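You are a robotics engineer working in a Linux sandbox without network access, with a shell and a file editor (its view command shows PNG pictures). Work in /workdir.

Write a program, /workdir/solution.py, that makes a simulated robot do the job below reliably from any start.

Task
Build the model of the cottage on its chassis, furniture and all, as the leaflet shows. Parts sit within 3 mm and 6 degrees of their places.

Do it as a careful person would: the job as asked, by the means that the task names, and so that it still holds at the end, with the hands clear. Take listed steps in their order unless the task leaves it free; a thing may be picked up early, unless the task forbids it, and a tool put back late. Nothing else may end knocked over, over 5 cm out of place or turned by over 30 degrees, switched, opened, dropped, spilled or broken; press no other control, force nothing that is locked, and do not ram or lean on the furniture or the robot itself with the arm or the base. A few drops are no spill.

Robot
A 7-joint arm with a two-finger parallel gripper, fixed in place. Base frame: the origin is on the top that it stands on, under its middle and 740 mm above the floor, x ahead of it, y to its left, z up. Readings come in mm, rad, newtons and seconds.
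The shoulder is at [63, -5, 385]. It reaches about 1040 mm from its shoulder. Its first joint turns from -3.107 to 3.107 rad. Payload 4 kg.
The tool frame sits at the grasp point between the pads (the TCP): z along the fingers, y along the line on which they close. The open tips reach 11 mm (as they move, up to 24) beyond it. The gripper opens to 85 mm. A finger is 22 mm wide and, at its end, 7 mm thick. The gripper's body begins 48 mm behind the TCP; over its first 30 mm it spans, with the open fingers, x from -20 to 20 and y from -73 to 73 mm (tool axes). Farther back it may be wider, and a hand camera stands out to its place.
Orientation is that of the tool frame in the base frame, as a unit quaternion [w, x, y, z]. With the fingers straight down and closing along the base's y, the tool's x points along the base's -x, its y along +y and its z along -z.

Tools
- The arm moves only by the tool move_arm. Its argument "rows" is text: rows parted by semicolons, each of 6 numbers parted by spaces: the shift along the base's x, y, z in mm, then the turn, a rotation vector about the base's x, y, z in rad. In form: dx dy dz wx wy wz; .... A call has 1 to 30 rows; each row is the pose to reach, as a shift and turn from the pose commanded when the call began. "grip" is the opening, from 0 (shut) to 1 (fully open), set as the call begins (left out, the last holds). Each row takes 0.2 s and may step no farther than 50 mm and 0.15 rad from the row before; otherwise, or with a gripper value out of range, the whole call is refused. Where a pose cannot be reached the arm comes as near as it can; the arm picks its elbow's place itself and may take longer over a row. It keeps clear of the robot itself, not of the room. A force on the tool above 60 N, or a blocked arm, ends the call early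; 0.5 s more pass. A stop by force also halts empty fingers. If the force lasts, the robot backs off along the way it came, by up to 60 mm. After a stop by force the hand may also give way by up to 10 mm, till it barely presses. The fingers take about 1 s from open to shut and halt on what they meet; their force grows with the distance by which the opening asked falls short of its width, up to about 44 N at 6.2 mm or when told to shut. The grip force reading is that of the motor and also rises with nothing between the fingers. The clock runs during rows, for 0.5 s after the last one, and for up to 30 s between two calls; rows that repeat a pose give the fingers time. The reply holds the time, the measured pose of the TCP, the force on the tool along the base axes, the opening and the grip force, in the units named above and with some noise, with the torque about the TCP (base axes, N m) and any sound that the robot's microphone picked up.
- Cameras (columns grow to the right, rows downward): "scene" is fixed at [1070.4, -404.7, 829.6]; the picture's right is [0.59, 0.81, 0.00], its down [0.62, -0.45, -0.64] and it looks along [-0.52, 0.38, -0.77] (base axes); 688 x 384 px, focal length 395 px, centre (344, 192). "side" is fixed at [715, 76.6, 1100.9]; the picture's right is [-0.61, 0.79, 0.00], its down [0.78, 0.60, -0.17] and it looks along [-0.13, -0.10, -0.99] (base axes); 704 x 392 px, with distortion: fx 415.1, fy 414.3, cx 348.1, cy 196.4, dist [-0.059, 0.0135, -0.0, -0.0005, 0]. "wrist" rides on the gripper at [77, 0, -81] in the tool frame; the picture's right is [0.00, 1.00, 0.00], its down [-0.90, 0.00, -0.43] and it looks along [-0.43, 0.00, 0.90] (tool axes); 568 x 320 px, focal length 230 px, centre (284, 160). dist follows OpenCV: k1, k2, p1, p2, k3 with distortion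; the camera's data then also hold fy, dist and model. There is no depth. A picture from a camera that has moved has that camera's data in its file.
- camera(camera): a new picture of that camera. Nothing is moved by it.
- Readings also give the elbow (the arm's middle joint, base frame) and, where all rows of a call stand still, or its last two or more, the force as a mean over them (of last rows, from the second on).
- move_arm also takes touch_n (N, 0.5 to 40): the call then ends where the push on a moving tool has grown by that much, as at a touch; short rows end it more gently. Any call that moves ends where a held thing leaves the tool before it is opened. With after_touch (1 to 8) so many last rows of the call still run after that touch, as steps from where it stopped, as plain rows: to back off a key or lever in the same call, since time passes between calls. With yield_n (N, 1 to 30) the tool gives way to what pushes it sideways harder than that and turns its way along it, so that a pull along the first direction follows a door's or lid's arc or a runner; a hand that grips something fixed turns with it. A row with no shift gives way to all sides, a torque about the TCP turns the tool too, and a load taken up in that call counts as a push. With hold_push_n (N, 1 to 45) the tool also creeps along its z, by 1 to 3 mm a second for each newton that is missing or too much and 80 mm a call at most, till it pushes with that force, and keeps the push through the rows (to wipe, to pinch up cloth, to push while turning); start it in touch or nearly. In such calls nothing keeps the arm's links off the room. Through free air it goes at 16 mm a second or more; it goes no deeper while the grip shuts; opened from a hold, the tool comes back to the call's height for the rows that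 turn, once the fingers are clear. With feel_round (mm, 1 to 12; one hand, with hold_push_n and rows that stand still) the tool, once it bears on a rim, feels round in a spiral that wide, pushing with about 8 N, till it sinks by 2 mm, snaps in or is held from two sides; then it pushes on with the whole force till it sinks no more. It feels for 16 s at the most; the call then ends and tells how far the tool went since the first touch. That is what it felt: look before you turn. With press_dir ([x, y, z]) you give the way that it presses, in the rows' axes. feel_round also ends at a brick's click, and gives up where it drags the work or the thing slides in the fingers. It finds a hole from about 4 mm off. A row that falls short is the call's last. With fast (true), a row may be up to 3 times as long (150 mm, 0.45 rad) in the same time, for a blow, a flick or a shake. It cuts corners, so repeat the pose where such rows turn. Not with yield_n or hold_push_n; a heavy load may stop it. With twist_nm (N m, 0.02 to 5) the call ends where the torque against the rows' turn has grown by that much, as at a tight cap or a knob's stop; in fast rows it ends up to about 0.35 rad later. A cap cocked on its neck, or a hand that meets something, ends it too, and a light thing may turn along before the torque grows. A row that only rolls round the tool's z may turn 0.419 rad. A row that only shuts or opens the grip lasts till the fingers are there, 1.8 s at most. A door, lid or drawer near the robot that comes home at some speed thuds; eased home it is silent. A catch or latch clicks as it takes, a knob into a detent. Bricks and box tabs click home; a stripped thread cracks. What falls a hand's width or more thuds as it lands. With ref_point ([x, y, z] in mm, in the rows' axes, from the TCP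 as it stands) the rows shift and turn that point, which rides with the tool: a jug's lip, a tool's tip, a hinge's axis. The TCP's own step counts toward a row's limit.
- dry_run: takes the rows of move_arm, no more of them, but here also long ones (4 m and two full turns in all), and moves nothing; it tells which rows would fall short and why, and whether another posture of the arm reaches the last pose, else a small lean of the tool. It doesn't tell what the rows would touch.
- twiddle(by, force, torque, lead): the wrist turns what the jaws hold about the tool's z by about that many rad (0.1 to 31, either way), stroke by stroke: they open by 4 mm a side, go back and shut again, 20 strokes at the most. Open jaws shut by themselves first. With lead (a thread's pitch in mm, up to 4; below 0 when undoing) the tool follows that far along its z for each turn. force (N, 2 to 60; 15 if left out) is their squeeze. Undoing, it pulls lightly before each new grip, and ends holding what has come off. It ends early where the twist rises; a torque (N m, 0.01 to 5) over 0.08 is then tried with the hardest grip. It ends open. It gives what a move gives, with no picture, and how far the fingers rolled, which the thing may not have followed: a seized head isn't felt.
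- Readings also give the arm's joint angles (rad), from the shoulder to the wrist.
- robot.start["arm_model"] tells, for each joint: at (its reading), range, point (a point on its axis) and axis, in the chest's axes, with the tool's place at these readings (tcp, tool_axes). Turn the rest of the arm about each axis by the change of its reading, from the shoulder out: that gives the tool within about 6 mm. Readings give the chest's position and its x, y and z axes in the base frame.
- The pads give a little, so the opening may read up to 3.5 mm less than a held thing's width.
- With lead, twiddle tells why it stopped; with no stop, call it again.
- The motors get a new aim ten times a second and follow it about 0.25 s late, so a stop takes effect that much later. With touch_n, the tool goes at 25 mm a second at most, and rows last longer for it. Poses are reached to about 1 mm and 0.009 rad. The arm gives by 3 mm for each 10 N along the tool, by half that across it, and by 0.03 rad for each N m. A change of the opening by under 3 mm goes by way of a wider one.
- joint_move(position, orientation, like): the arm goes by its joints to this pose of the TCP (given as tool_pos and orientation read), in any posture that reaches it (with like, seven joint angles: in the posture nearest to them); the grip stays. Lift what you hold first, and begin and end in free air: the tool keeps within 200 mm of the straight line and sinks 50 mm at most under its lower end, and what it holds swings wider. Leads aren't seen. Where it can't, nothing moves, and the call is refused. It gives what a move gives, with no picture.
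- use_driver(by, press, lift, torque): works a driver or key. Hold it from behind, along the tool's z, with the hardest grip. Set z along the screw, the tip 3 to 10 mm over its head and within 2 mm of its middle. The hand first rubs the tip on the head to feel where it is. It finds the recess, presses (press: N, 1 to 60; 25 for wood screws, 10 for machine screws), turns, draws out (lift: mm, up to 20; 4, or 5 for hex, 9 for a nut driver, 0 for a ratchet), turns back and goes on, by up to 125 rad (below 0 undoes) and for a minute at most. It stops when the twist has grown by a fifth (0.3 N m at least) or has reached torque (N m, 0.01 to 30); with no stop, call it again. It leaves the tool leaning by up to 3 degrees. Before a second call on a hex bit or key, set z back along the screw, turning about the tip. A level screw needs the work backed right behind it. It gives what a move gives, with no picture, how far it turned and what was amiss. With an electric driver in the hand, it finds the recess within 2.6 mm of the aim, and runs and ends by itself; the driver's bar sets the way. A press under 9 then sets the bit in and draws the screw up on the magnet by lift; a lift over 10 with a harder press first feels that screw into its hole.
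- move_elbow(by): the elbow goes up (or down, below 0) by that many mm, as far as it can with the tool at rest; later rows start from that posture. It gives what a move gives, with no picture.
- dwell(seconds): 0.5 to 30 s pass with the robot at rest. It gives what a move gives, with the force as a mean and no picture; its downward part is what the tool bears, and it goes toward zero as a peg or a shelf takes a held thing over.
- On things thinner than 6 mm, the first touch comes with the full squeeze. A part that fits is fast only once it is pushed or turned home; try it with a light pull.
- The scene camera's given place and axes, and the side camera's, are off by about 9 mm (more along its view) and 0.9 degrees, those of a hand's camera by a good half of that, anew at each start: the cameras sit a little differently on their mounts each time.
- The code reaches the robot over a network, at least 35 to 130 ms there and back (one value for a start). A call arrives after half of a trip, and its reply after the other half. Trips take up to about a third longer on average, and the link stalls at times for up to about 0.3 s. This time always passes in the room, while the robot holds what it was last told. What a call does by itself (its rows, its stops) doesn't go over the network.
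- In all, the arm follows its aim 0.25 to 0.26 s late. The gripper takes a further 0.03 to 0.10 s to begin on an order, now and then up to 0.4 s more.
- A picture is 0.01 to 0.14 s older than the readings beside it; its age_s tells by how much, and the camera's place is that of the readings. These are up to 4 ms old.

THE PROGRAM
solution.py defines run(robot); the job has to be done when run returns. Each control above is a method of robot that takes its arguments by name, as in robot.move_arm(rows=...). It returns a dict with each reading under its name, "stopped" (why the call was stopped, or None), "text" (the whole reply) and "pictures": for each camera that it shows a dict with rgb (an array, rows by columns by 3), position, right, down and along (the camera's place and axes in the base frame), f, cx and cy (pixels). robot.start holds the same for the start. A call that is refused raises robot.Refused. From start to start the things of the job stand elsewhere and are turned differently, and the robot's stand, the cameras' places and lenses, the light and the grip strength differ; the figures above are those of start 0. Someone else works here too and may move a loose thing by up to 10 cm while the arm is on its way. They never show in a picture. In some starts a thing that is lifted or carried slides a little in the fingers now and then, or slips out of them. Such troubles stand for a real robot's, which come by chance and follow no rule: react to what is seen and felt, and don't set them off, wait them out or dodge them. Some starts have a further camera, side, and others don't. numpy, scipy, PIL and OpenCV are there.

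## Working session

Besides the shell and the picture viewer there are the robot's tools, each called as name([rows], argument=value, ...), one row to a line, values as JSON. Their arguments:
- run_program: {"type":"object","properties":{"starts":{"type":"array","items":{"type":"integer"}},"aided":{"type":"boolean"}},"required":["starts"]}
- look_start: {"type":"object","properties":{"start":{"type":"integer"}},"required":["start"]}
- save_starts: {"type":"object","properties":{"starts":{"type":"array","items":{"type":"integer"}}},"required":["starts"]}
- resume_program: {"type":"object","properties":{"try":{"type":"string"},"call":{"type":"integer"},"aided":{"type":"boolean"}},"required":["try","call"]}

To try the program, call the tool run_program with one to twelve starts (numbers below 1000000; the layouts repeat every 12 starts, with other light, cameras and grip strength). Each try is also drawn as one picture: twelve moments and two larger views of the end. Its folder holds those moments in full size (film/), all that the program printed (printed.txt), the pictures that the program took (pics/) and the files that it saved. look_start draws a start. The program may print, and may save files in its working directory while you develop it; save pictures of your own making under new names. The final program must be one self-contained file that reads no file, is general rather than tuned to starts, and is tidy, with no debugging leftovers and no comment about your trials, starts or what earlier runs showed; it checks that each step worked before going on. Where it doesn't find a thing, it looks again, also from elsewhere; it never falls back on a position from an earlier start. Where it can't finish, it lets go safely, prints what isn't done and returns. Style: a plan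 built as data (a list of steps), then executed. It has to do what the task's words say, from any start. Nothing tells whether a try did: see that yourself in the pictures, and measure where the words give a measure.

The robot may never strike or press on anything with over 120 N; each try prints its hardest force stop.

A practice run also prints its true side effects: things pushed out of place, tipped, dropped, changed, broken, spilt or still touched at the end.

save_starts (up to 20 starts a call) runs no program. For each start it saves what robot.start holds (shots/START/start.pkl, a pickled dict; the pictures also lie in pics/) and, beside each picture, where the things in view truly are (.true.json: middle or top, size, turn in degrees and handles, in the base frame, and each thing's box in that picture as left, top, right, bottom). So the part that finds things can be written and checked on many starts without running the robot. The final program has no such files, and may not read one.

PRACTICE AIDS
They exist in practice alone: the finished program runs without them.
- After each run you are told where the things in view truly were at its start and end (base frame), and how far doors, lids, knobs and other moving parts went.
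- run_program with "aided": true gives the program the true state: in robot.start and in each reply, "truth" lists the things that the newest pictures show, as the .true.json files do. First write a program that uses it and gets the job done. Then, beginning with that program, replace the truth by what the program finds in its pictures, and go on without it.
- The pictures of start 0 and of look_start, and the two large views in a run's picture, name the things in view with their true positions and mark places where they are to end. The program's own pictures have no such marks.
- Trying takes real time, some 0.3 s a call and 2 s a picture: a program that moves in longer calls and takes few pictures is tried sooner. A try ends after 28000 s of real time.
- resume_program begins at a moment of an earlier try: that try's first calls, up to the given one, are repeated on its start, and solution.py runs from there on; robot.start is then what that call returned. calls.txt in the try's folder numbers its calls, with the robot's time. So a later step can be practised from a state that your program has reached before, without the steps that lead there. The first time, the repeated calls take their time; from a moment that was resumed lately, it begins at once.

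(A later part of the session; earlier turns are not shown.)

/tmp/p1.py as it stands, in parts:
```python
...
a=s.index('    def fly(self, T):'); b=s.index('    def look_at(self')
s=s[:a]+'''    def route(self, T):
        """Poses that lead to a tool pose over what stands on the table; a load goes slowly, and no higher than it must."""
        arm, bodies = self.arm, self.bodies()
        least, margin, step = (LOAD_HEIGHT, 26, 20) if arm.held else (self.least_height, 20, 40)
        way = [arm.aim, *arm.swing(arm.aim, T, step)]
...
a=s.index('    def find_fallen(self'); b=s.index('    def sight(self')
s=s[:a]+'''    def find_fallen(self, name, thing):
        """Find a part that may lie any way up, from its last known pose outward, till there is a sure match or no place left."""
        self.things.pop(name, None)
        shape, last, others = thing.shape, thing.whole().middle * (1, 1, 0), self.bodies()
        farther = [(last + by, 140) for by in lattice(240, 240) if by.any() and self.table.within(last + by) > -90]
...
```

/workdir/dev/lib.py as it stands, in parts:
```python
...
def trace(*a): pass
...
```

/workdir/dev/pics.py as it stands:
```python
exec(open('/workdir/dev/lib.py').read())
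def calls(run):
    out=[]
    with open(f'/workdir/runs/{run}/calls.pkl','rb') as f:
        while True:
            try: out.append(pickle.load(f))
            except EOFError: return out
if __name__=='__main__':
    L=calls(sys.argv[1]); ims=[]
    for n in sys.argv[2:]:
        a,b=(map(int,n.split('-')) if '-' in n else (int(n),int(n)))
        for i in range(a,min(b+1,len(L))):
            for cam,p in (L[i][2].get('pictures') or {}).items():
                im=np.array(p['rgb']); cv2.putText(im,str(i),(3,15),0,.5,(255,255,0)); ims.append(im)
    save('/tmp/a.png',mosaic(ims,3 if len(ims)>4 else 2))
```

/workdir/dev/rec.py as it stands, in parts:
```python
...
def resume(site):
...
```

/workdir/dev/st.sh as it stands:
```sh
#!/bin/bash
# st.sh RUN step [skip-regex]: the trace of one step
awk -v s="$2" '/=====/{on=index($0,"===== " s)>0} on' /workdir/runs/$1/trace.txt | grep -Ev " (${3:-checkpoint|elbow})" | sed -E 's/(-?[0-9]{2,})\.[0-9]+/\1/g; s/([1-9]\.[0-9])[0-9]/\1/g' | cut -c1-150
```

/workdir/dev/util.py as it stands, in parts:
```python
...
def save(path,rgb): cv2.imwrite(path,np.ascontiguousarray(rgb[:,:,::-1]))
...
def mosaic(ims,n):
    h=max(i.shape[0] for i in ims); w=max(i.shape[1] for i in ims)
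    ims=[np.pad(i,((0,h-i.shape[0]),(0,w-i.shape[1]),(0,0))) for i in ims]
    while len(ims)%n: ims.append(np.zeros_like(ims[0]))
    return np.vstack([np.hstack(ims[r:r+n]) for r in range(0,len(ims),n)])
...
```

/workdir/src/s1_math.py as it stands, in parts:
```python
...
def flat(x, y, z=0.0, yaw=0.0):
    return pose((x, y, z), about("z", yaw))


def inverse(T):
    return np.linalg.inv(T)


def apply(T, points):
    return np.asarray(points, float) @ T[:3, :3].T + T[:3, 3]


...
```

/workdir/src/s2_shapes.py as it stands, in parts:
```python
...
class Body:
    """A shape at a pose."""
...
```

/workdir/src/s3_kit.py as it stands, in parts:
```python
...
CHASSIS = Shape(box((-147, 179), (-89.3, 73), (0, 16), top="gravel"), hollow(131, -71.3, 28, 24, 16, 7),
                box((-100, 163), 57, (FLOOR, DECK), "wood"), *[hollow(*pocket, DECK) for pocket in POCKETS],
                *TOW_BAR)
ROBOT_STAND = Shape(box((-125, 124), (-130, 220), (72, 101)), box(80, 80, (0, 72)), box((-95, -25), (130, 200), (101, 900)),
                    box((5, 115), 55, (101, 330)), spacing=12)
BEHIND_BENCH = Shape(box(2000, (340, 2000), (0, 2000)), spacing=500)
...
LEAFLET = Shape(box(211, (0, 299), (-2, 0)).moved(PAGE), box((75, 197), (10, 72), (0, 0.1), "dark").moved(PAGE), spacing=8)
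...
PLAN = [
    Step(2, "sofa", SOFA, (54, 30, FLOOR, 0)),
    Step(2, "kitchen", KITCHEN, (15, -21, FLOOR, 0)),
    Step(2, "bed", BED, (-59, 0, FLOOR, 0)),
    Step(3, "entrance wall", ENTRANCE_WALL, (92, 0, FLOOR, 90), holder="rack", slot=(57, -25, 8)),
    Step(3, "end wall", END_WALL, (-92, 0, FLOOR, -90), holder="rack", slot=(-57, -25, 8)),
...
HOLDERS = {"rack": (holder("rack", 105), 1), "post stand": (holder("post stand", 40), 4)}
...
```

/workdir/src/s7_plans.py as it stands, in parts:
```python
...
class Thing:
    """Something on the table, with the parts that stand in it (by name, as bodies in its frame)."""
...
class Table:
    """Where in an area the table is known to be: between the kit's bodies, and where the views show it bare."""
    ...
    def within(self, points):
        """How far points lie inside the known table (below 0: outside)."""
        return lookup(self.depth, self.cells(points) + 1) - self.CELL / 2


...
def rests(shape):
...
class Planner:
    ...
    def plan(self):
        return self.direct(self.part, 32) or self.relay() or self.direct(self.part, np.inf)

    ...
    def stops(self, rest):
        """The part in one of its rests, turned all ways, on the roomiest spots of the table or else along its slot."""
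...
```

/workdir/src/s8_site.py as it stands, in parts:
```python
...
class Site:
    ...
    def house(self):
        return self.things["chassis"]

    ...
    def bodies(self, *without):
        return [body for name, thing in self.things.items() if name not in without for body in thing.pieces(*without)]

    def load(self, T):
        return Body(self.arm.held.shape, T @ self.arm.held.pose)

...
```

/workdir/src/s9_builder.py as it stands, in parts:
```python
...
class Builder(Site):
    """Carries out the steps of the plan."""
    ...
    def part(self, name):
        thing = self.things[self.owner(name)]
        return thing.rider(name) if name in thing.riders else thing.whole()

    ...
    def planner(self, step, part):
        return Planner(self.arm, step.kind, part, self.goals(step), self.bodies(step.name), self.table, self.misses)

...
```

```bash
cd /workdir && grep -n "def unseen" -A8 src/s2_shapes.py; grep -n "def hollow" -A5 src/s2_shapes.py;  for s in 193 194 199; do echo "--- $s"; dev/st.sh 028_start$s "long wall" "checkpoint|elbow|fallen|best|no room" | head -60; done
```

```text
43:def unseen(solid):
44-    """A solid that is in the way, but too thin to be told by its edges."""
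45-    solid.edges = []
46-    return solid
47-
48-
49-class Shape:
50-    def __init__(self, *solids, spacing=4.0):
51-        self.solids = solids
35:def hollow(x, y, length, width, z, depth=10):
36-    """A pocket for a part of that length and width; only its mouth shows."""
37-    a, b = length / 2 + 0.3, width / 2 + 0.3
38-    pocket = box((x - a, x + a), (y - b, y + b), (z - depth, z + 0.02), "hole")
39-    pocket.edges = [edge for edge in pocket.edges if pocket.corners[list(edge), 2].min() > z]
40-    return pocket
--- 193
#205 ===== long wall 380 22
#205 plan 0.00 0.00 6 0.00 [0.00 0.00 15] place 1.0
#208 sight rack 0.86 390 0.00 [-0.55 -0.05 0.00 0.00 0.00 -0.04]
#213 grip [-0.26 -0.02 -0.40 0.00 0.00 0.05] 6.1 6
#216 INJECTED 7
#216 TROUBLE it slipped from the fingers
#216 FALLEN [569 -317 126]
#238 FOUND [586 -289 20] 91 [-0.06 -0.60 0.04 -1.3 0.01 -0.11] true [0.40 -0.10 1.3 -0.20 90]
#238 shove True [586 -298 48] 0.00 [14 -58 0.00]
#244 pressed [-0.86 0.40 -0.09] True
#245 dragged [6.9 -18 -0.19] [-0.70 1.5 6.3] None
#246 dragged [9.9 -38 -0.19] [-1.9 2.6 4.9] None
#247 dragged [14 -58 -0.09] [-1.3 1.0 5.6] None
#248 FALLEN [599 -357 64]
#272 FOUND [597 -347 20] 91 [0.10 -0.83 -0.14 -1.8 0.07 -0.08] true [0.00 -0.90 1.4 0.30 90]
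#272 plan 30 60 78 0.00 [0.00 0.00 15] slot 0.00
#277 sight long wall 0.04 215 0.00 [-2.3 0.00 1.9 0.00 0.59 0.00]
#280 sight long wall 0.06 186 0.00 [3.9 0.00 1.8 -0.00 -0.42 -0.00]
#299 FOUND [660 -314 20] 92 [0.00 -1.1 0.04 -2.1 -0.00 0.01] true [-0.10 -1.0 1.3 0.40 90]
#299 plan 30 60 78 0.00 [0.00 0.00 15] slot 0.00
#305 sight long wall 0.71 208 0.00 [-0.73 0.00 -0.30 0.00 0.14 -0.00]
#310 grip [-0.01 -0.50 -0.28 0.12 -0.04 0.07] 78 78
#320 slide 1.6 1.6 [0.11 0.04 0.29] 0.21 true [0.10 0.90 -0.20 -11 90]
#320 sight chassis 0.83 187 0.00 [-0.09 -0.09 0.00 0.00 0.00 -0.11]
#323 slide 1.6 1.6 [0.13 -0.00 0.25] 0.19 true [0.40 0.10 0.80 -13 90]
#323 sight chassis 0.78 97 0.00 [0.31 -0.06 0.00 0.00 0.00 -0.00]
#326 down [9.4 -0.49 0.34 -0.11 0.09 -0.18] True
#327 push [6.8 0.61 0.37 -0.60 0.09 0.14] chest axes: [[1.0, 0.0, 0.0001], [0.0, 1.0, 0.0], [-0.0001, 0.0, 1.0]]
#328 TROUBLE it does not go into its place
#339 slide 2.0 2.0 [-1.9 1.3 -0.01] 0.77 true [-2.4 1.9 0.60 -0.30 90]
#341 put [0.04 -0.64 -0.28 -0.03 0.18 0.10] True
#344 FALLEN [628 5.2 78]
#368 FOUND [657 -23 2.1] 89 [0.24 0.96 0.22 0.20 0.06 -0.23] true [-0.50 0.20 0.80 -0.10 90]
#368 plan 30 60 78 0.00 [0.00 0.00 15] slot 0.00
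#376 sight long wall 0.76 224 0.00 [-0.11 0.00 0.19 -0.00 0.16 0.00]
#381 grip [-0.01 0.59 0.07 0.10 0.27 0.13] 78 78
#394 slide 1.8 1.8 [-0.16 -0.32 -0.35] 0.20 true [-0.20 -0.40 0.20 -4.3 90]
#394 sight chassis 0.80 172 0.00 [0.32 0.04 0.00 0.00 0.00 0.07]
#397 slide 1.8 1.8 [-0.20 -0.36 -0.34] 0.17 true [-0.00 -0.30 -0.40 1.3 90]
#397 sight chassis 0.79 110 0.00 [-0.49 0.09 0.00 0.00 0.00 -0.01]
#399 down [10 -0.25 -0.01 -0.14 0.21 -0.21] True
#400 push [-2.6 0.13 -0.10 0.17 0.16 0.54] stopped in row 4: it sank and bears again, or is held from two sides; the commanded pose is now the measure
#403 plan 30 60 6.0 0.00 [0.00 0.00 15] table 1.0
#414 sight long wall 0.76 124 0.00 [0.00 -0.28 4.1 0.03 0.00 0.00]
#414 plan 30 60 6.0 0.00 [0.00 0.00 15] table 1.0
#417 sight long wall 0.77 124 0.00 [0.00 0.04 -0.84 0.04 -0.00 0.00]
#421 grip [-0.03 0.86 0.10 -0.04 0.03 0.01] 6.0 6.0
#434 slide 1.4 1.4 [-1.0 0.17 -1.7] 1.1 true [-0.60 0.70 -4.7 -0.00 0.00]
#436 put [-0.48 0.23 4.0 0.12 0.09 -0.16] True
#437 put pressed [-1.2 0.09 4.3 0.01 0.69 0.00]
#440 plan 0.00 0.00 6 0.00 [0.00 0.00 15] place 1.0
#446 wrist [0.10 1.0 0.43 1.1 2.7 -0.92 -3.0]
#451 wrist [-0.41 0.16 -0.07 1.8 0.04 0.48 1.5]
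#456 sight long wall 0.86 96 0.00 [-0.53 -0.11 0.00 0.00 0.00 0.14]
#460 grip [-0.34 0.47 0.10 -0.13 -0.10 0.08] 5.9 6
#463 slide 1.4 1.4 [-0.74 0.42 -2.6] 0.71 true [0.10 0.50 0.60 -0.20 0.00]
#463 sight chassis 0.78 399 0.00 [0.48 0.34 0.00 0.00 0.00 0.04]
#466 slide 1.5 1.5 [0.23 -0.46 1.6] 0.80 true [-0.30 0.40 -0.10 -0.20 0.00]
#466 sight chassis 0.67 346 0.00 [-0.43 -0.33 0.00 0.00 0.00 0.08]
#469 down [0.12 0.21 8.7 0.09 -0.11 -0.17] True
--- 194
#211 ===== long wall 391 24
#211 plan 0.00 0.00 6 0.00 [0.00 0.00 15] place 1.0
#214 sight rack 0.74 379 0.00 [-0.77 0.04 0.00 0.00 0.00 0.09]
#217 grip [0.47 -0.02 0.40 -0.16 0.20 0.13] 6.1 6
#220 INJECTED 6
#220 TROUBLE it slipped from the fingers
#220 FALLEN [616 -305 125]
#242 FOUND [643 -283 20] 91 [-0.05 -0.85 -0.07 -1.5 0.00 -0.07] true [-0.60 -0.80 1.2 -0.40 90]
#242 plan 30 60 78 0.00 [0.00 0.00 15] slot 0.00
#249 sight long wall 0.75 186 0.00 [0.11 0.00 -0.45 0.00 0.02 -0.00]
#253 grip [0.11 0.08 -0.10 -0.01 0.03 -0.17] 78 78
#261 slide 1.1 1.1 [0.31 0.07 -0.32] 0.32 true [0.20 0.40 -0.30 -1.2 90]
#261 sight chassis 0.00 0 0.00 [0.00 0.00 0.00 0.00 0.00 -0.00]
#264 slide 1.1 1.1 [0.33 0.11 0.46] 0.31 true [0.70 0.60 0.30 4.1 90]
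#264 sight chassis 0.74 62 0.00 [-1.0 -0.79 0.00 0.00 0.00 -0.26]
#267 down [10 0.08 -0.26 0.14 -0.06 -0.16] True
#268 push [9.8 -3.5 0.78 -1.0 0.23 0.41] chest axes: [[1.0, 0.0, 0.0001], [0.0, 1.0, -0.0001], [-0.0001, 0.0001, 1.0]]
#269 TROUBLE it does not go into its place
#269 GIVEN UP long wall
#274 END 11 515 36
--- 199
#205 ===== long wall 389 23
#205 plan 5.0 5.0 6 0.00 [0.00 0.00 15] place 1.0
#208 sight rack 0.79 358 0.00 [-0.49 0.01 0.00 0.00 0.00 -0.01]
#212 grip [0.42 -0.13 0.50 0.12 -0.10 -0.13] 6.0 6
#215 INJECTED 6
#215 TROUBLE it slipped from the fingers
#215 FALLEN [193 -645 130]
#237 FOUND [229 -637 20] 91 [-0.10 -0.53 0.06 -1.3 -0.04 0.05] true [-0.90 -0.70 1.4 -0.30 90]
#237 plan 30 60 78 0.00 [0.00 0.00 15] slot 0.00
#248 sight long wall 0.68 224 0.00 [-0.16 0.00 -0.51 -0.00 0.09 -0.00]
#252 grip [-0.20 0.15 -0.52 -0.19 -0.07 0.11] 78 78
#262 slide 1.5 1.5 [0.16 -0.08 -0.08] 0.08 true [1.1 -0.30 0.10 -16 90]
#262 sight chassis 0.81 202 0.00 [0.17 -0.04 0.00 0.00 0.00 0.04]
#265 slide 1.6 1.6 [0.15 -0.08 -0.09] 0.08 true [0.80 -0.00 0.20 -17 90]
#265 sight chassis 0.79 108 0.00 [-0.09 -0.09 0.00 0.00 0.00 -0.18]
#268 down [0.44 -0.02 -0.71 0.31 -0.05 0.19] True
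#269 push [0.07 -0.20 -0.95 0.15 0.01 0.45] 
#272 plan 30 60 6.0 0.00 [0.00 0.00 15] table 1.0
#285 sight long wall 0.72 124 0.00 [0.00 -1.4 0.61 -0.71 0.00 -0.00]
#289 grip [0.30 0.10 0.14 0.03 -0.02 -0.03] 6.0 6.0
#300 slide 1.6 1.6 [-0.13 0.53 0.58] 0.19 true [0.10 0.50 -1.8 -0.50 0.00]
#301 put [-0.65 -0.28 2.3 -0.13 0.53 -0.10] True
#302 put pressed [-0.56 -0.31 2.3 0.10 0.66 -0.05]
#305 plan 5.0 5.0 6 0.00 [0.00 0.00 15] place 1.0
#316 sight long wall 0.00 96 0.00 [0.00 0.00 0.00 0.00 0.00 0.00]
#318 sight long wall 0.00 212 0.00 [0.00 0.00 0.00 0.00 0.00 0.00]
#338 locate long wall 0.06 0.15 0.18 [377 -660 0.00] -70 10
#340 locate long wall 0.16 0.33 0.47 [371 -645 0.00] 100 11
#342 locate long wall 0.30 0.24 0.52 [377 -667 0.00] -71 12
#344 locate long wall 0.26 0.24 0.47 [381 -693 0.00] -78 13
#369 FOUND [335 -683 22] 99 [0.00 -0.00 0.00 0.00 -0.00 0.00] true [-56 285 52 -5.5 0.00]
#369 shove True [323 -685 53] 12 [-72 -33 4.5]
#374 pressed [-0.13 0.64 -3.8] False
#375 dragged [-14 -8.5 -9.2] [2.7 2.4 5.7] None
#376 dragged [-37 -16 -9.0] [3.2 1.6 6.2] None
#377 dragged [-54 -25 -8.9] [3.3 1.1 5.7] None
#378 dragged [-73 -31 -9.0] [2.7 1.6 6.3] None
#379 FALLEN [251 -715 59]
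#545 FOUND [259 -887 39] 156 [0.00 0.00 0.00 -0.00 -0.00 0.00] true [19 489 35 8.3 0.00]
#545 TROUBLE there is no way to take hold of it
#545 ===== long wall 999 197
#545 FALLEN [160 -454 252]
#632 FOUND [359 -694 26] 59 [0.00 0.00 0.00 0.00 -0.00 -0.00] true [-80 296 48 -5.3 0.00]
#632 plan 60 15 6 0.00 [0.00 0.00 15] table 1.0
#643 sight long wall 0.25 111 0.00 [-0.88 -1.1 1.9 -0.00 0.65 0.38]
#655 sight long wall 0.31 104 0.00 [-1.6 -1.9 3.2 0.02 -4.1 -2.4]
#797 FOUND [321 -443 36] 166 [-0.00 0.00 -0.00 0.00 -0.00 -0.00] true [-42 45 39 0.70 0.00]
#797 TROUBLE there is no way to take hold of it
#797 GIVEN UP long wall
```

```bash
cd /workdir && python - <<'E'
import pickle,numpy as np
f=open('/workdir/runs/028_start199/calls.pkl','rb'); k=-1
while k<317:
    n,kw,r=pickle.load(f); k+=1
    if k>=298:
        print(k,n,{a:(b if a!='rows' else len(b.split(';'))) for a,b in kw.items() if a not in('position','orientation','like')},r.get('time_s'),r.get('tool_pos'),r.get('ft_force'),r.get('grip_width'),r.get('stopped'),[l for l in r['text'].split('\n') if 'sound' in l or 'heard' in l],[(t['centre'],t['yaw'],t['tilt']) for t in r.get('truth') or [] if t['name']=='long wall'])
E
python dev/pics.py 028_start199 300 316 318; ls runs/028_start199 runs/028_start199/film
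```

```text
298 move_arm {'rows': 4} 538.5 [448.6, -502.6, 92.9] [0.4, 0.2, 0.3] 6.0 None [] [([460.0, -601.0, 83.0], 96.0, 0)]
299 joint_move {} 539.3 [448.7, -501.0, 92.9] [0.4, -0.2, -0.5] 6.0 None [] [([460.0, -599.0, 83.0], 96.0, 0)]
300 camera {'camera': 'wrist'} None None None None None [] [([460.0, -599.0, 83.0], 96.0, 0)]
301 move_arm {'rows': 13, 'touch_n': 4} 543.2 [449.0, -501.7, 48.9] [0.0, -1.3, 0.0] 6.0 stopped in row 13: the force on the tool changed by as much as was asked; the commanded pose now lies on the row's line, as far along as the tool got [] [([460.0, -600.0, 40.0], 96.0, 0)]
302 move_arm {'rows': 4, 'hold_push_n': 10, 'press_dir': [0, 0, -1]} 544.5 [449.1, -501.5, 48.7] [-1.0, 1.5, 8.5] 6.0 None [] [([460.0, -600.0, 40.0], 96.0, 1)]
303 move_arm {'rows': 2, 'grip': 0.1411764705882353} 546.1 [448.8, -501.3, 48.7] [-0.6, 0.3, 0.3] 12.2 None [] [([462.0, -600.0, 39.0], 96.0, 3)]
304 move_arm {'rows': 7} 548.1 [441.5, -441.0, 76.6] [0.3, -0.5, 0.0] 12.2 None ['heard: thud'] [([590.0, -573.0, -737.0], -17.0, 90)]
305 joint_move {} 548.9 [442.8, -440.9, 83.2] [0.2, 0.0, -0.7] 12.2 None [] [([590.0, -573.0, -737.0], -17.0, 90)]
306 move_arm {'rows': 1, 'grip': 0.25882352941176473} 549.9 [442.8, -441.0, 83.2] [-0.1, -0.4, -0.5] 22.1 None [] [([590.0, -573.0, -737.0], -17.0, 90)]
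307 move_arm {'rows': 5} 551.5 [446.6, -459.5, 134.5] [0.3, 0.9, 0.6] 22.1 None [] [([590.0, -573.0, -737.0], -17.0, 90)]
308 move_arm {'rows': 5} 553.3 [451.0, -489.2, 138.0] [0.9, 0.2, -0.1] 22.1 None [] [([590.0, -573.0, -737.0], -17.0, 90)]
309 move_arm {'rows': 5} 555.0 [453.5, -515.7, 145.5] [0.4, -0.2, 0.8] 22.1 None [] [([590.0, -573.0, -737.0], -17.0, 90)]
310 move_arm {'rows': 5} 556.6 [455.9, -542.1, 145.8] [0.2, -0.8, -1.6] 22.1 None [] [([590.0, -573.0, -737.0], -17.0, 90)]
311 move_elbow {'by': 300} 558.6 [456.2, -541.7, 145.5] [-0.3, 0.2, -0.3] 22.1 None [] [([590.0, -573.0, -737.0], -17.0, 90)]
312 move_arm {'rows': 5} 560.3 [458.0, -568.6, 142.8] [0.0, -0.4, 1.0] 22.1 None [] [([590.0, -573.0, -737.0], -17.0, 90)]
313 move_arm {'rows': 5} 561.9 [458.1, -592.1, 142.6] [0.3, 0.7, 0.7] 22.1 None [] [([590.0, -573.0, -737.0], -17.0, 90)]
314 move_arm {'rows': 1} 562.6 [458.3, -591.8, 142.2] [1.0, 0.4, 0.7] 22.1 None [] [([590.0, -573.0, -737.0], -17.0, 90)]
315 joint_move {} 563.5 [459.1, -592.4, 142.3] [-0.5, 0.1, 0.3] 22.1 None [] [([590.0, -573.0, -737.0], -17.0, 90)]
316 camera {'camera': 'wrist'} None None None None None [] [([590.0, -573.0, -737.0], -17.0, 90)]
317 move_arm {'rows': 6} 565.4 [460.9, -546.1, 230.4] [-0.3, -0.5, 0.6] 22.1 None [] [([590.0, -573.0, -737.0], -17.0, 90)]
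runs/028_start199:
calls.pkl
calls.txt
film
film.png
pics
printed.txt
resume.pkl
solution.py
states.pkl
trace.txt

runs/028_start199/film:
00_0s.png
01_46s.png
02_112s.png
03_183s.png
04_305s.png
05_472s.png
06_726s.png
07_895s.png
08_1104s.png
09_1365s.png
10_1681s.png
11_2019s.png
```

View /tmp/a.png

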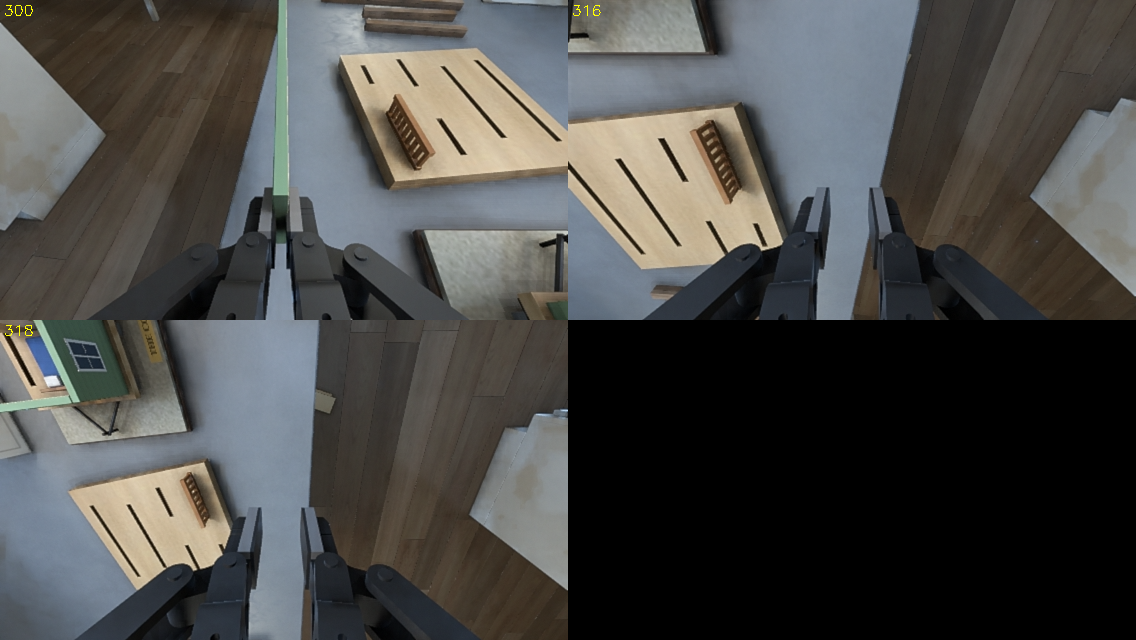

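```bash
cd /workdir && cat > dev/ld.py <<'E'
exec(open('/workdir/dev/lib.py').read())
import types
def keep_state(*a): pass
def states(run):
    f=open(f'/workdir/runs/{run}/resume.pkl','rb'); out=[]
    while True:
        try: out.append(pickle.load(f))
        except Exception: return out
def load(run,n):
    """A Builder in the state of a checkpoint (no robot)."""
    st=[s for s in states(run) if s['n']<=n][-1]
    f=open(f'/workdir/runs/{run}/calls.pkl','rb'); start=pickle.load(f)[2]; last=start
    for k in range(st['n']):
        r=pickle.load(f)[2]
        if 'tool_pos' in r: last=r
    site=Builder(types.SimpleNamespace(start=start,Refused=OSError)); steps={s.name:s for s in PLAN}
    fixed = {'robot': ROBOT_STAND, 'chassis': CHASSIS, 'leaflet': LEAFLET, **{h: v[0] for h, v in HOLDERS.items()}}
    site.things = {k: Thing(fixed.get(k) or steps[k].kind.shape, T, sym, {m: Body(steps[m].kind.shape, P) for m, P in riders.items()}) for k, (T, riders, sym) in st['things'].items()}
    arm = site.arm; arm.reply=last; arm.aim=arm.now
    site.table = Table.__new__(Table); vars(site.table).update(st['table'])
    arm.lost, arm.lens.mount, arm.lens.cast, site.least_height = st['lost'], st['mount'], st['cast'], st['least']
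    arm.out_of_bounds = [Body(BEHIND_BENCH, T) for T in st['bounds']]
    return site,steps[st['step']],st
def topview(site,extra=(),K=0.5):
    H=site.house.pose; xs,ys=np.arange(-650,700,1/K),np.arange(340,-450,-1/K)
    P=apply(H,np.stack([*np.meshgrid(xs,ys),np.zeros((len(ys),len(xs)))],-1).reshape(-1,3))
    w=site.table.within(P).reshape(len(ys),len(xs)); im=np.dstack([np.where(w>0,120+(w>40)*40,30)]*3).astype(np.uint8)
    for b,c in [(b,(255,200,0)) for b in site.bodies()]+list(extra):
        for s in b.shape.solids:
            q=apply(inverse(H)@b.pose,s.corners); cv2.polylines(im,[cv2.convexHull(np.int32(np.c_[q[:,0]+650,340-q[:,1]]*K))],True,c,1)
    return im
E
cat > /tmp/t.py <<'E'
exec(open('/workdir/dev/ld.py').read())
ims=[]
for run,n in (('028_start199',272),('028_start194',242),('028_start193',403),('028_start197',210)):
    site,step,st=load(run,n); pl=site.planner(step,site.part(step.name))
    ex=[(b,(0,255,0)) for b in pl.stops(pl.rests[0])]
    print(run,step.name,[len(pl.stops(r)) for r in pl.rests],[round(site.table.within(b.cloud).min()) for b,_ in ex])
    if n==272: b=Body(step.kind.shape,flat(460,-600,0,96)); ex+=[(b,(255,0,0))]; print(site.table.within(b.cloud).min(),site.table.within(b.middle))
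    ims.append(topview(site,ex))
save('/tmp/a.png',mosaic(ims,2))
E
python /tmp/t.py
```

```text
028_start199 long wall [30, 10, 10, 6, 6] [12, 52, 12, 52, 42, 8, 28, 42, 8, 28, 8, 2, 8, 2, 48, 8, 12, 48, 8, 12, 22, -8, -8, 22, -8, -8, 28, -14, 28, -14]
27.5 42.5
028_start194 long wall [46, 16, 16, 6, 6] [78, 36, 38, 78, 36, 38, -8, -8, 8, -8, -8, 8, 58, 18, 12, 58, 18, 12, 18, 22, 18, 22, 62, 22, -12, 28, 62, 22, -12, 28, 65, 28, 22, 65, 28, 22, 52, 8, -8, 8, 52, 8, -8, 8, 2, 2]
028_start193 long wall [42, 15, 15, 6, 6] [102, 52, 58, 102, 52, 58, 2, 8, 2, 8, 102, 58, 102, 58, 48, 2, 5, 48, 2, 5, 28, 2, 28, 2, 52, 2, 2, 52, 2, 2, 32, -8, -8, -8, -8, -8, 32, -8, -8, -8, -8, -8]
028_start197 entrance wall [86, 52, 52, 90, 90] [-8, 2, 18, 30, 18, 2, -8, 2, 18, 30, 18, 2, -8, 2, 18, 42, 18, 2, -8, 2, 18, 42, 18, 2, 18, 2, 20, 38, 42, 28, 18, 2, 20, 38, 42, 28, 2, 2, 22, 22, 12, 2, 2, 2, 22, 22, 12, 2, -8, 2, 2, 22, 18, 2, -8, 2, 2, 22, 18, 2, 12, 18, 32, 20, 13, 9, 12, 18, 32, 20, 13, 9, -12, 18, -12, -12, 18, -12, -10, -14, -12, -12, -10, -14, -12, -12]
```

View /tmp/a.png

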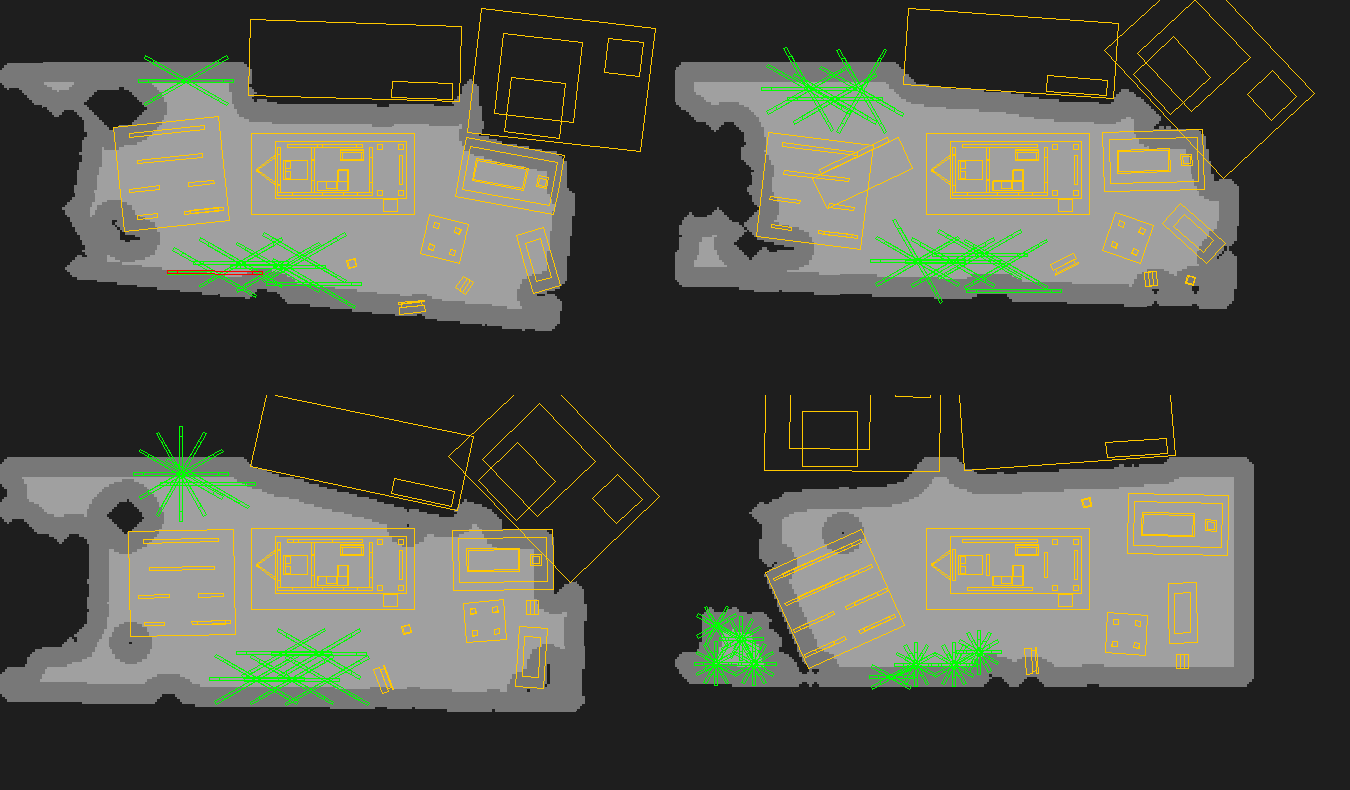

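```bash
cd /workdir && python - <<'E'
import glob,re
for f in sorted(glob.glob('/workdir/runs/02[0-9]_*/trace.txt')):
    step=None;L=open(f).read().split('\n')
    for i,l in enumerate(L):
        if '=====' in l: step=re.sub(r' [\d.]+ [\d.]+$','',l.split('===== ')[1])
        if ' plan ' in l: plan=l.split()
        if ' put [' in l and ('wall' in step or step in('partition','railing') or 'post' in step or 'pressed' in L[i+1]):
            nx=next((m for m in L[i+1:] if ' sight ' in m or 'FOUND' in m),'')
            print(f[14:26],step,'lean',plan[3],'up',plan[-1],'z',l.split('[')[1].split()[2],'->',L[i+1].split('[')[1].split()[2] if 'pressed' in L[i+1] else '','|',nx[:50])
E
```

```text
020_start156 end wall lean 60.00 up 0.00 z 0.12 ->  | #304 sight end wall 0.68 103 0.00 [0.00 -2.39 0.08
020_start156 end wall lean 60.00 up 1.00 z 0.26 ->  | #319 sight end wall 0.40 47 0.00 [0.18 -0.34 0.00 
020_start156 notched wall lean 30.00 up 1.00 z 0.50 ->  | #419 sight notched wall 0.83 86 0.00 [-0.74 0.63 0
020_start156 railing lean 60.00 up 1.00 z 1.05 ->  | #514 sight railing 0.66 45 0.00 [-0.10 -0.67 0.00 
020_start157 entrance wall lean 60.00 up 0.00 z 1.07 ->  | #165 sight entrance wall 0.76 79 0.00 [0.00 1.27 2
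020_start157 entrance wall lean 60.00 up 1.00 z 1.96 ->  | #181 sight entrance wall 0.55 47 0.00 [0.04 -0.81 
020_start157 end wall lean 0.00 up 0.00 z 0.23 ->  | #285 sight end wall 0.68 129 0.00 [1.00 0.00 -0.41
020_start157 end wall lean 60.00 up 0.00 z 0.16 ->  | #299 sight end wall 0.61 34 0.00 [0.00 -0.18 -0.02
020_start157 partition lean 60.00 up 0.00 z 0.31 ->  | #502 sight partition 0.89 67 0.00 [0.00 0.05 0.48 
020_start158 entrance wall lean 0.00 up 0.00 z 0.10 ->  | #160 sight entrance wall 0.79 124 0.00 [-1.05 0.00
020_start158 entrance wall lean 60.00 up 0.00 z 0.66 ->  | #173 sight entrance wall 0.72 79 0.00 [0.00 0.44 0
020_start158 entrance wall lean 60.00 up 1.00 z -0.06 ->  | #187 sight entrance wall 0.68 47 0.00 [0.56 0.12 0
020_start158 railing lean 30.00 up 0.00 z -0.24 ->  | #415 sight railing 0.74 81 0.00 [0.00 0.56 -1.08 0
020_start159 long wall lean 0.00 up 0.00 z -0.50 ->  | #259 sight long wall 0.73 223 0.00 [0.61 0.00 0.57
020_start159 long wall lean 60.00 up 0.00 z -0.00 ->  | #273 sight long wall 0.10 209 0.00 [0.00 -1.45 3.5
020_start159 long wall lean 60.00 up 0.00 z -0.11 ->  | #311 sight long wall 0.07 205 0.00 [0.00 3.13 -1.1
020_start159 long wall lean 60.00 up 0.00 z -0.19 ->  | #352 sight long wall 0.44 189 0.00 [0.00 -5.01 8.5
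020_start159 long wall lean 50.00 up 1.00 z 18.15 ->  | #373 sight long wall 0.63 96 0.00 [-0.35 3.49 0.00
020_start161 post 3 lean 15.00 up 0.00 z 0.10 ->  | #444 sight post 3 0.57 65 0.00 [0.72 -0.00 0.91 -0
020_start161 post 3 lean 60.00 up 1.00 z -0.17 ->  | #460 sight post 3 0.78 33 0.00 [0.51 -0.04 0.00 0.
020_start162 entrance wall lean 30.00 up 0.00 z -0.84 ->  | #230 sight entrance wall 0.52 32 0.00 [0.00 -0.19 
020_start162 end wall lean 45.00 up 0.00 z 0.42 ->  | #372 sight end wall 0.59 34 0.00 [0.00 1.19 1.60 -
020_start162 partition lean 15.00 up 1.00 z 3.92 ->  | #422 sight partition 0.86 115 0.00 [6.75 0.87 0.00
020_start163 entrance wall lean 60.00 up 0.00 z -0.50 ->  | #194 sight entrance wall 0.75 107 0.00 [0.00 1.62 
020_start164 entrance wall lean 0.00 up 0.00 z 0.61 ->  | #194 sight entrance wall 0.71 124 0.00 [0.40 0.00 
020_start164 entrance wall lean 60.00 up 0.00 z -0.23 ->  | #209 sight entrance wall 0.50 35 0.00 [-0.00 -0.19
020_start165 entrance wall lean 45.00 up 0.00 z -0.56 ->  | #151 sight entrance wall 0.50 36 0.00 [0.00 -0.35 
020_start165 entrance wall lean 60.00 up 1.00 z 0.13 ->  | #164 sight entrance wall 0.68 32 0.00 [-0.57 1.11 
020_start165 end wall lean 60.00 up 0.00 z 0.29 ->  | #236 sight end wall 0.76 72 0.00 [0.00 -0.21 -0.20
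020_start166 partition lean 0.00 up 0.00 z 0.03 ->  | #217 sight partition 0.80 113 0.00 [-0.62 0.00 0.3
020_start166 partition lean 60.00 up 0.00 z 0.29 ->  | #231 sight partition 0.68 103 0.00 [0.00 -1.84 -0.
020_start167 partition lean 45.00 up 0.00 z -0.01 ->  | #335 sight partition 0.81 113 0.00 [-0.74 0.00 0.5
020_start167 partition lean 60.00 up 0.00 z 0.64 ->  | #350 sight partition 0.87 86 0.00 [0.00 0.78 0.42 
020_start167 notched wall lean 0.00 up 1.00 z 0.10 ->  | #421 sight notched wall 0.79 147 0.00 [-0.18 0.55 
020_start167 railing lean 15.00 up 0.00 z -0.03 ->  | #517 sight railing 0.73 101 0.00 [-0.12 0.00 -0.18
020_start167 railing lean 60.00 up 1.00 z 0.86 ->  | #533 sight railing 0.79 51 0.00 [1.06 0.90 0.00 0.
023_start168 post 1 lean 60.00 up 1.00 z -0.11 ->  | #345 sight post 1 0.80 39 0.00 [0.26 -0.32 0.00 0.
023_start169 railing lean 0.00 up 0.00 z 0.16 ->  | #310 sight railing 0.81 101 0.00 [-0.14 0.00 -0.08
023_start169 railing lean 60.00 up 1.00 z 1.18 ->  | #325 sight railing 0.86 49 0.00 [-0.03 0.48 0.00 0
023_start170 post 2 lean 0.00 up 1.00 z 15.90 ->  | #371 sight post 2 0.74 37 0.00 [0.43 0.13 0.00 0.0
023_start171 long wall lean 45.00 up 0.00 z 0.83 ->  | #347 sight long wall 0.06 97 0.00 [0.00 0.11 -3.68
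023_start172 partition lean 45.00 up 0.00 z 0.41 ->  | #246 sight partition 0.68 70 0.00 [0.00 0.66 2.12 
023_start174 end wall lean 60.00 up 0.00 z -0.36 ->  | #247 sight end wall 0.70 65 0.00 [0.00 1.67 -0.09 
023_start175 notched wall lean 45.00 up 1.00 z -0.35 ->  | #254 sight notched wall 0.77 114 0.00 [0.36 0.36 0
023_start176 entrance wall lean 0.00 up 0.00 z 0.59 ->  | #159 sight entrance wall 0.82 124 0.00 [-0.27 0.00
023_start176 entrance wall lean 60.00 up 0.00 z -0.70 ->  | #174 sight entrance wall 0.67 127 0.00 [0.00 0.24 
023_start176 entrance wall lean 55.00 up 1.00 z 0.30 ->  | #193 sight entrance wall 0.64 57 0.00 [0.74 0.88 0
023_start177 end wall lean 15.00 up 1.00 z 9.87 ->  | #213 sight end wall 0.36 98 0.00 [-1.95 -2.09 0.00
023_start177 end wall lean 0.00 up 0.00 z -0.27 ->  | #280 sight end wall 0.76 128 0.00 [-0.64 0.00 0.76
023_start177 end wall lean 60.00 up 0.00 z -0.31 ->  | #295 sight end wall 0.77 51 0.00 [0.00 1.02 -0.43 
023_start177 long wall lean 60.00 up 0.00 z -0.02 ->  | #417 sight long wall 0.13 62 0.00 [0.00 -0.42 0.06
023_start177 long wall lean 60.00 up 0.00 z -0.17 ->  | #462 sight long wall 0.06 218 0.00 [0.00 -0.61 0.1
023_start177 long wall lean 60.00 up 0.00 z 0.48 ->  | #506 sight long wall 0.11 217 0.00 [0.00 -0.43 -6.
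023_start177 long wall lean 60.00 up 0.00 z 0.06 ->  | #552 sight long wall 0.65 208 0.00 [0.00 -2.43 0.4
023_start177 post 3 lean 30.00 up 1.00 z -0.08 ->  | #690 sight post 3 0.73 55 0.00 [1.15 1.71 0.00 0.0
023_start178 long wall lean 60.00 up 0.00 z 0.22 ->  | #331 sight long wall 0.00 97 0.00 [0.00 -0.00 -0.0
023_start178 long wall lean 45.00 up 0.00 z -0.28 ->  | #467 sight long wall 0.03 66 0.00 [0.00 -2.74 1.05
023_start179 post 1 lean 0.00 up 0.00 z 0.05 ->  | #406 sight post 1 0.79 65 0.00 [0.00 0.43 0.02 -0.
023_start179 post 1 lean 60.00 up 1.00 z -0.30 ->  | #421 sight post 1 0.72 38 0.00 [0.10 0.15 0.00 0.0
023_start179 post 2 lean 0.00 up 0.00 z -0.36 ->  | #686 sight post 2 0.78 65 0.00 [-0.16 0.00 -0.07 0
023_start179 post 2 lean 60.00 up 1.00 z 0.63 ->  | #703 sight post 2 0.74 39 0.00 [-0.15 -1.09 0.00 0
024_start184 entrance wall lean 0.00 up 1.00 z 3.20 ->  | #147 sight entrance wall 0.61 56 0.00 [3.84 -0.22 
024_start184 long wall lean 10.00 up 1.00 z 7.41 ->  | #338 sight long wall 0.10 95 0.00 [0.03 -1.39 0.00
024_start184 long wall lean 45.00 up 1.00 z 1.66 ->  | #496 sight long wall 0.77 236 0.00 [-0.05 0.43 0.0
024_start184 railing lean 0.00 up 1.00 z 37.50 ->  | 
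024_start185 entrance wall lean 0.00 up 1.00 z 3.62 ->  | #179 sight entrance wall 0.61 32 0.00 [-1.08 -0.75
024_start185 notched wall lean 60.00 up 1.00 z -0.80 ->  | #409 sight notched wall 0.73 87 0.00 [-0.02 -0.12 
024_start185 post 1 lean 55.00 up 1.00 z -0.35 ->  | #555 sight post 1 0.80 55 0.00 [0.40 0.88 0.00 0.0
024_start186 post 4 lean 60.00 up 1.00 z -2.44 ->  | #414 sight post 4 0.76 47 0.00 [-0.99 0.31 0.00 0.
024_start188 long wall lean 0.00 up 0.00 z 0.18 ->  | #351 sight long wall 0.85 204 0.00 [-0.67 0.00 0.4
024_start188 long wall lean 15.00 up 0.00 z 0.03 ->  | #631 sight long wall 0.86 204 0.00 [-0.14 0.00 -0.
024_start188 long wall lean 50.00 up 1.00 z 3.21 ->  | #679 sight long wall 0.86 66 0.00 [-0.65 0.17 0.00
024_start189 notched wall lean 0.00 up 1.00 z -0.23 ->  | #247 sight notched wall 0.71 92 0.00 [0.72 -0.35 0
024_start191 end wall lean 60.00 up 0.00 z -0.10 ->  | #204 sight end wall 0.71 58 0.00 [0.00 1.42 -1.00 
024_start191 end wall lean 60.00 up 1.00 z 0.23 ->  | #226 sight end wall 0.37 122 0.00 [0.61 -0.81 0.00
028_start192 railing lean 0.00 up 0.00 z 1.10 ->  | #283 sight railing 0.86 101 0.00 [-1.87 0.00 0.64 
028_start192 railing lean 60.00 up 1.00 z 0.41 ->  | #312 sight railing 0.79 38 0.00 [-0.01 -0.49 0.00 
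028_start193 long wall lean 60.00 up 0.00 z -0.28 ->  | #368 FOUND [657.48 -23.21 2.18] 89.80 [0.24 0.96 0
028_start193 long wall lean 60.00 up 1.00 z 4.07 -> 4.33 | #456 sight long wall 0.86 96 0.00 [-0.53 -0.11 0.0
028_start197 sofa lean 50.00 up 1.00 z 2.95 -> 2.26 | #91 sight sofa 0.77 69 0.00 [2.09 -0.08 0.00 0.00 
028_start198 partition lean 30.00 up 1.00 z 1.55 ->  | #289 sight partition 0.84 44 0.00 [-0.59 1.19 0.00
028_start199 long wall lean 60.00 up 1.00 z 2.33 -> 2.36 | #316 sight long wall 0.00 96 0.00 [0.00 0.00 0.00 
028_start201 long wall lean 15.00 up 0.00 z -0.04 ->  | #552 sight long wall 0.84 204 0.00 [-0.17 0.00 0.4
028_start201 long wall lean 60.00 up 1.00 z 1.11 ->  | #773 sight long wall 0.61 68 0.00 [0.59 1.21 0.00 
028_start202 railing lean 60.00 up 1.00 z 0.73 ->  | #346 sight railing 0.70 103 0.00 [-0.09 -0.83 0.00
028_start203 post 3 lean 0.00 up 0.00 z -0.10 ->  | #395 sight post 3 0.85 65 0.00 [0.00 0.89 0.10 0.2
028_start203 post 3 lean 60.00 up 1.00 z 0.06 ->  | #418 sight post 3 0.79 43 0.00 [0.97 -0.32 0.00 0.
```

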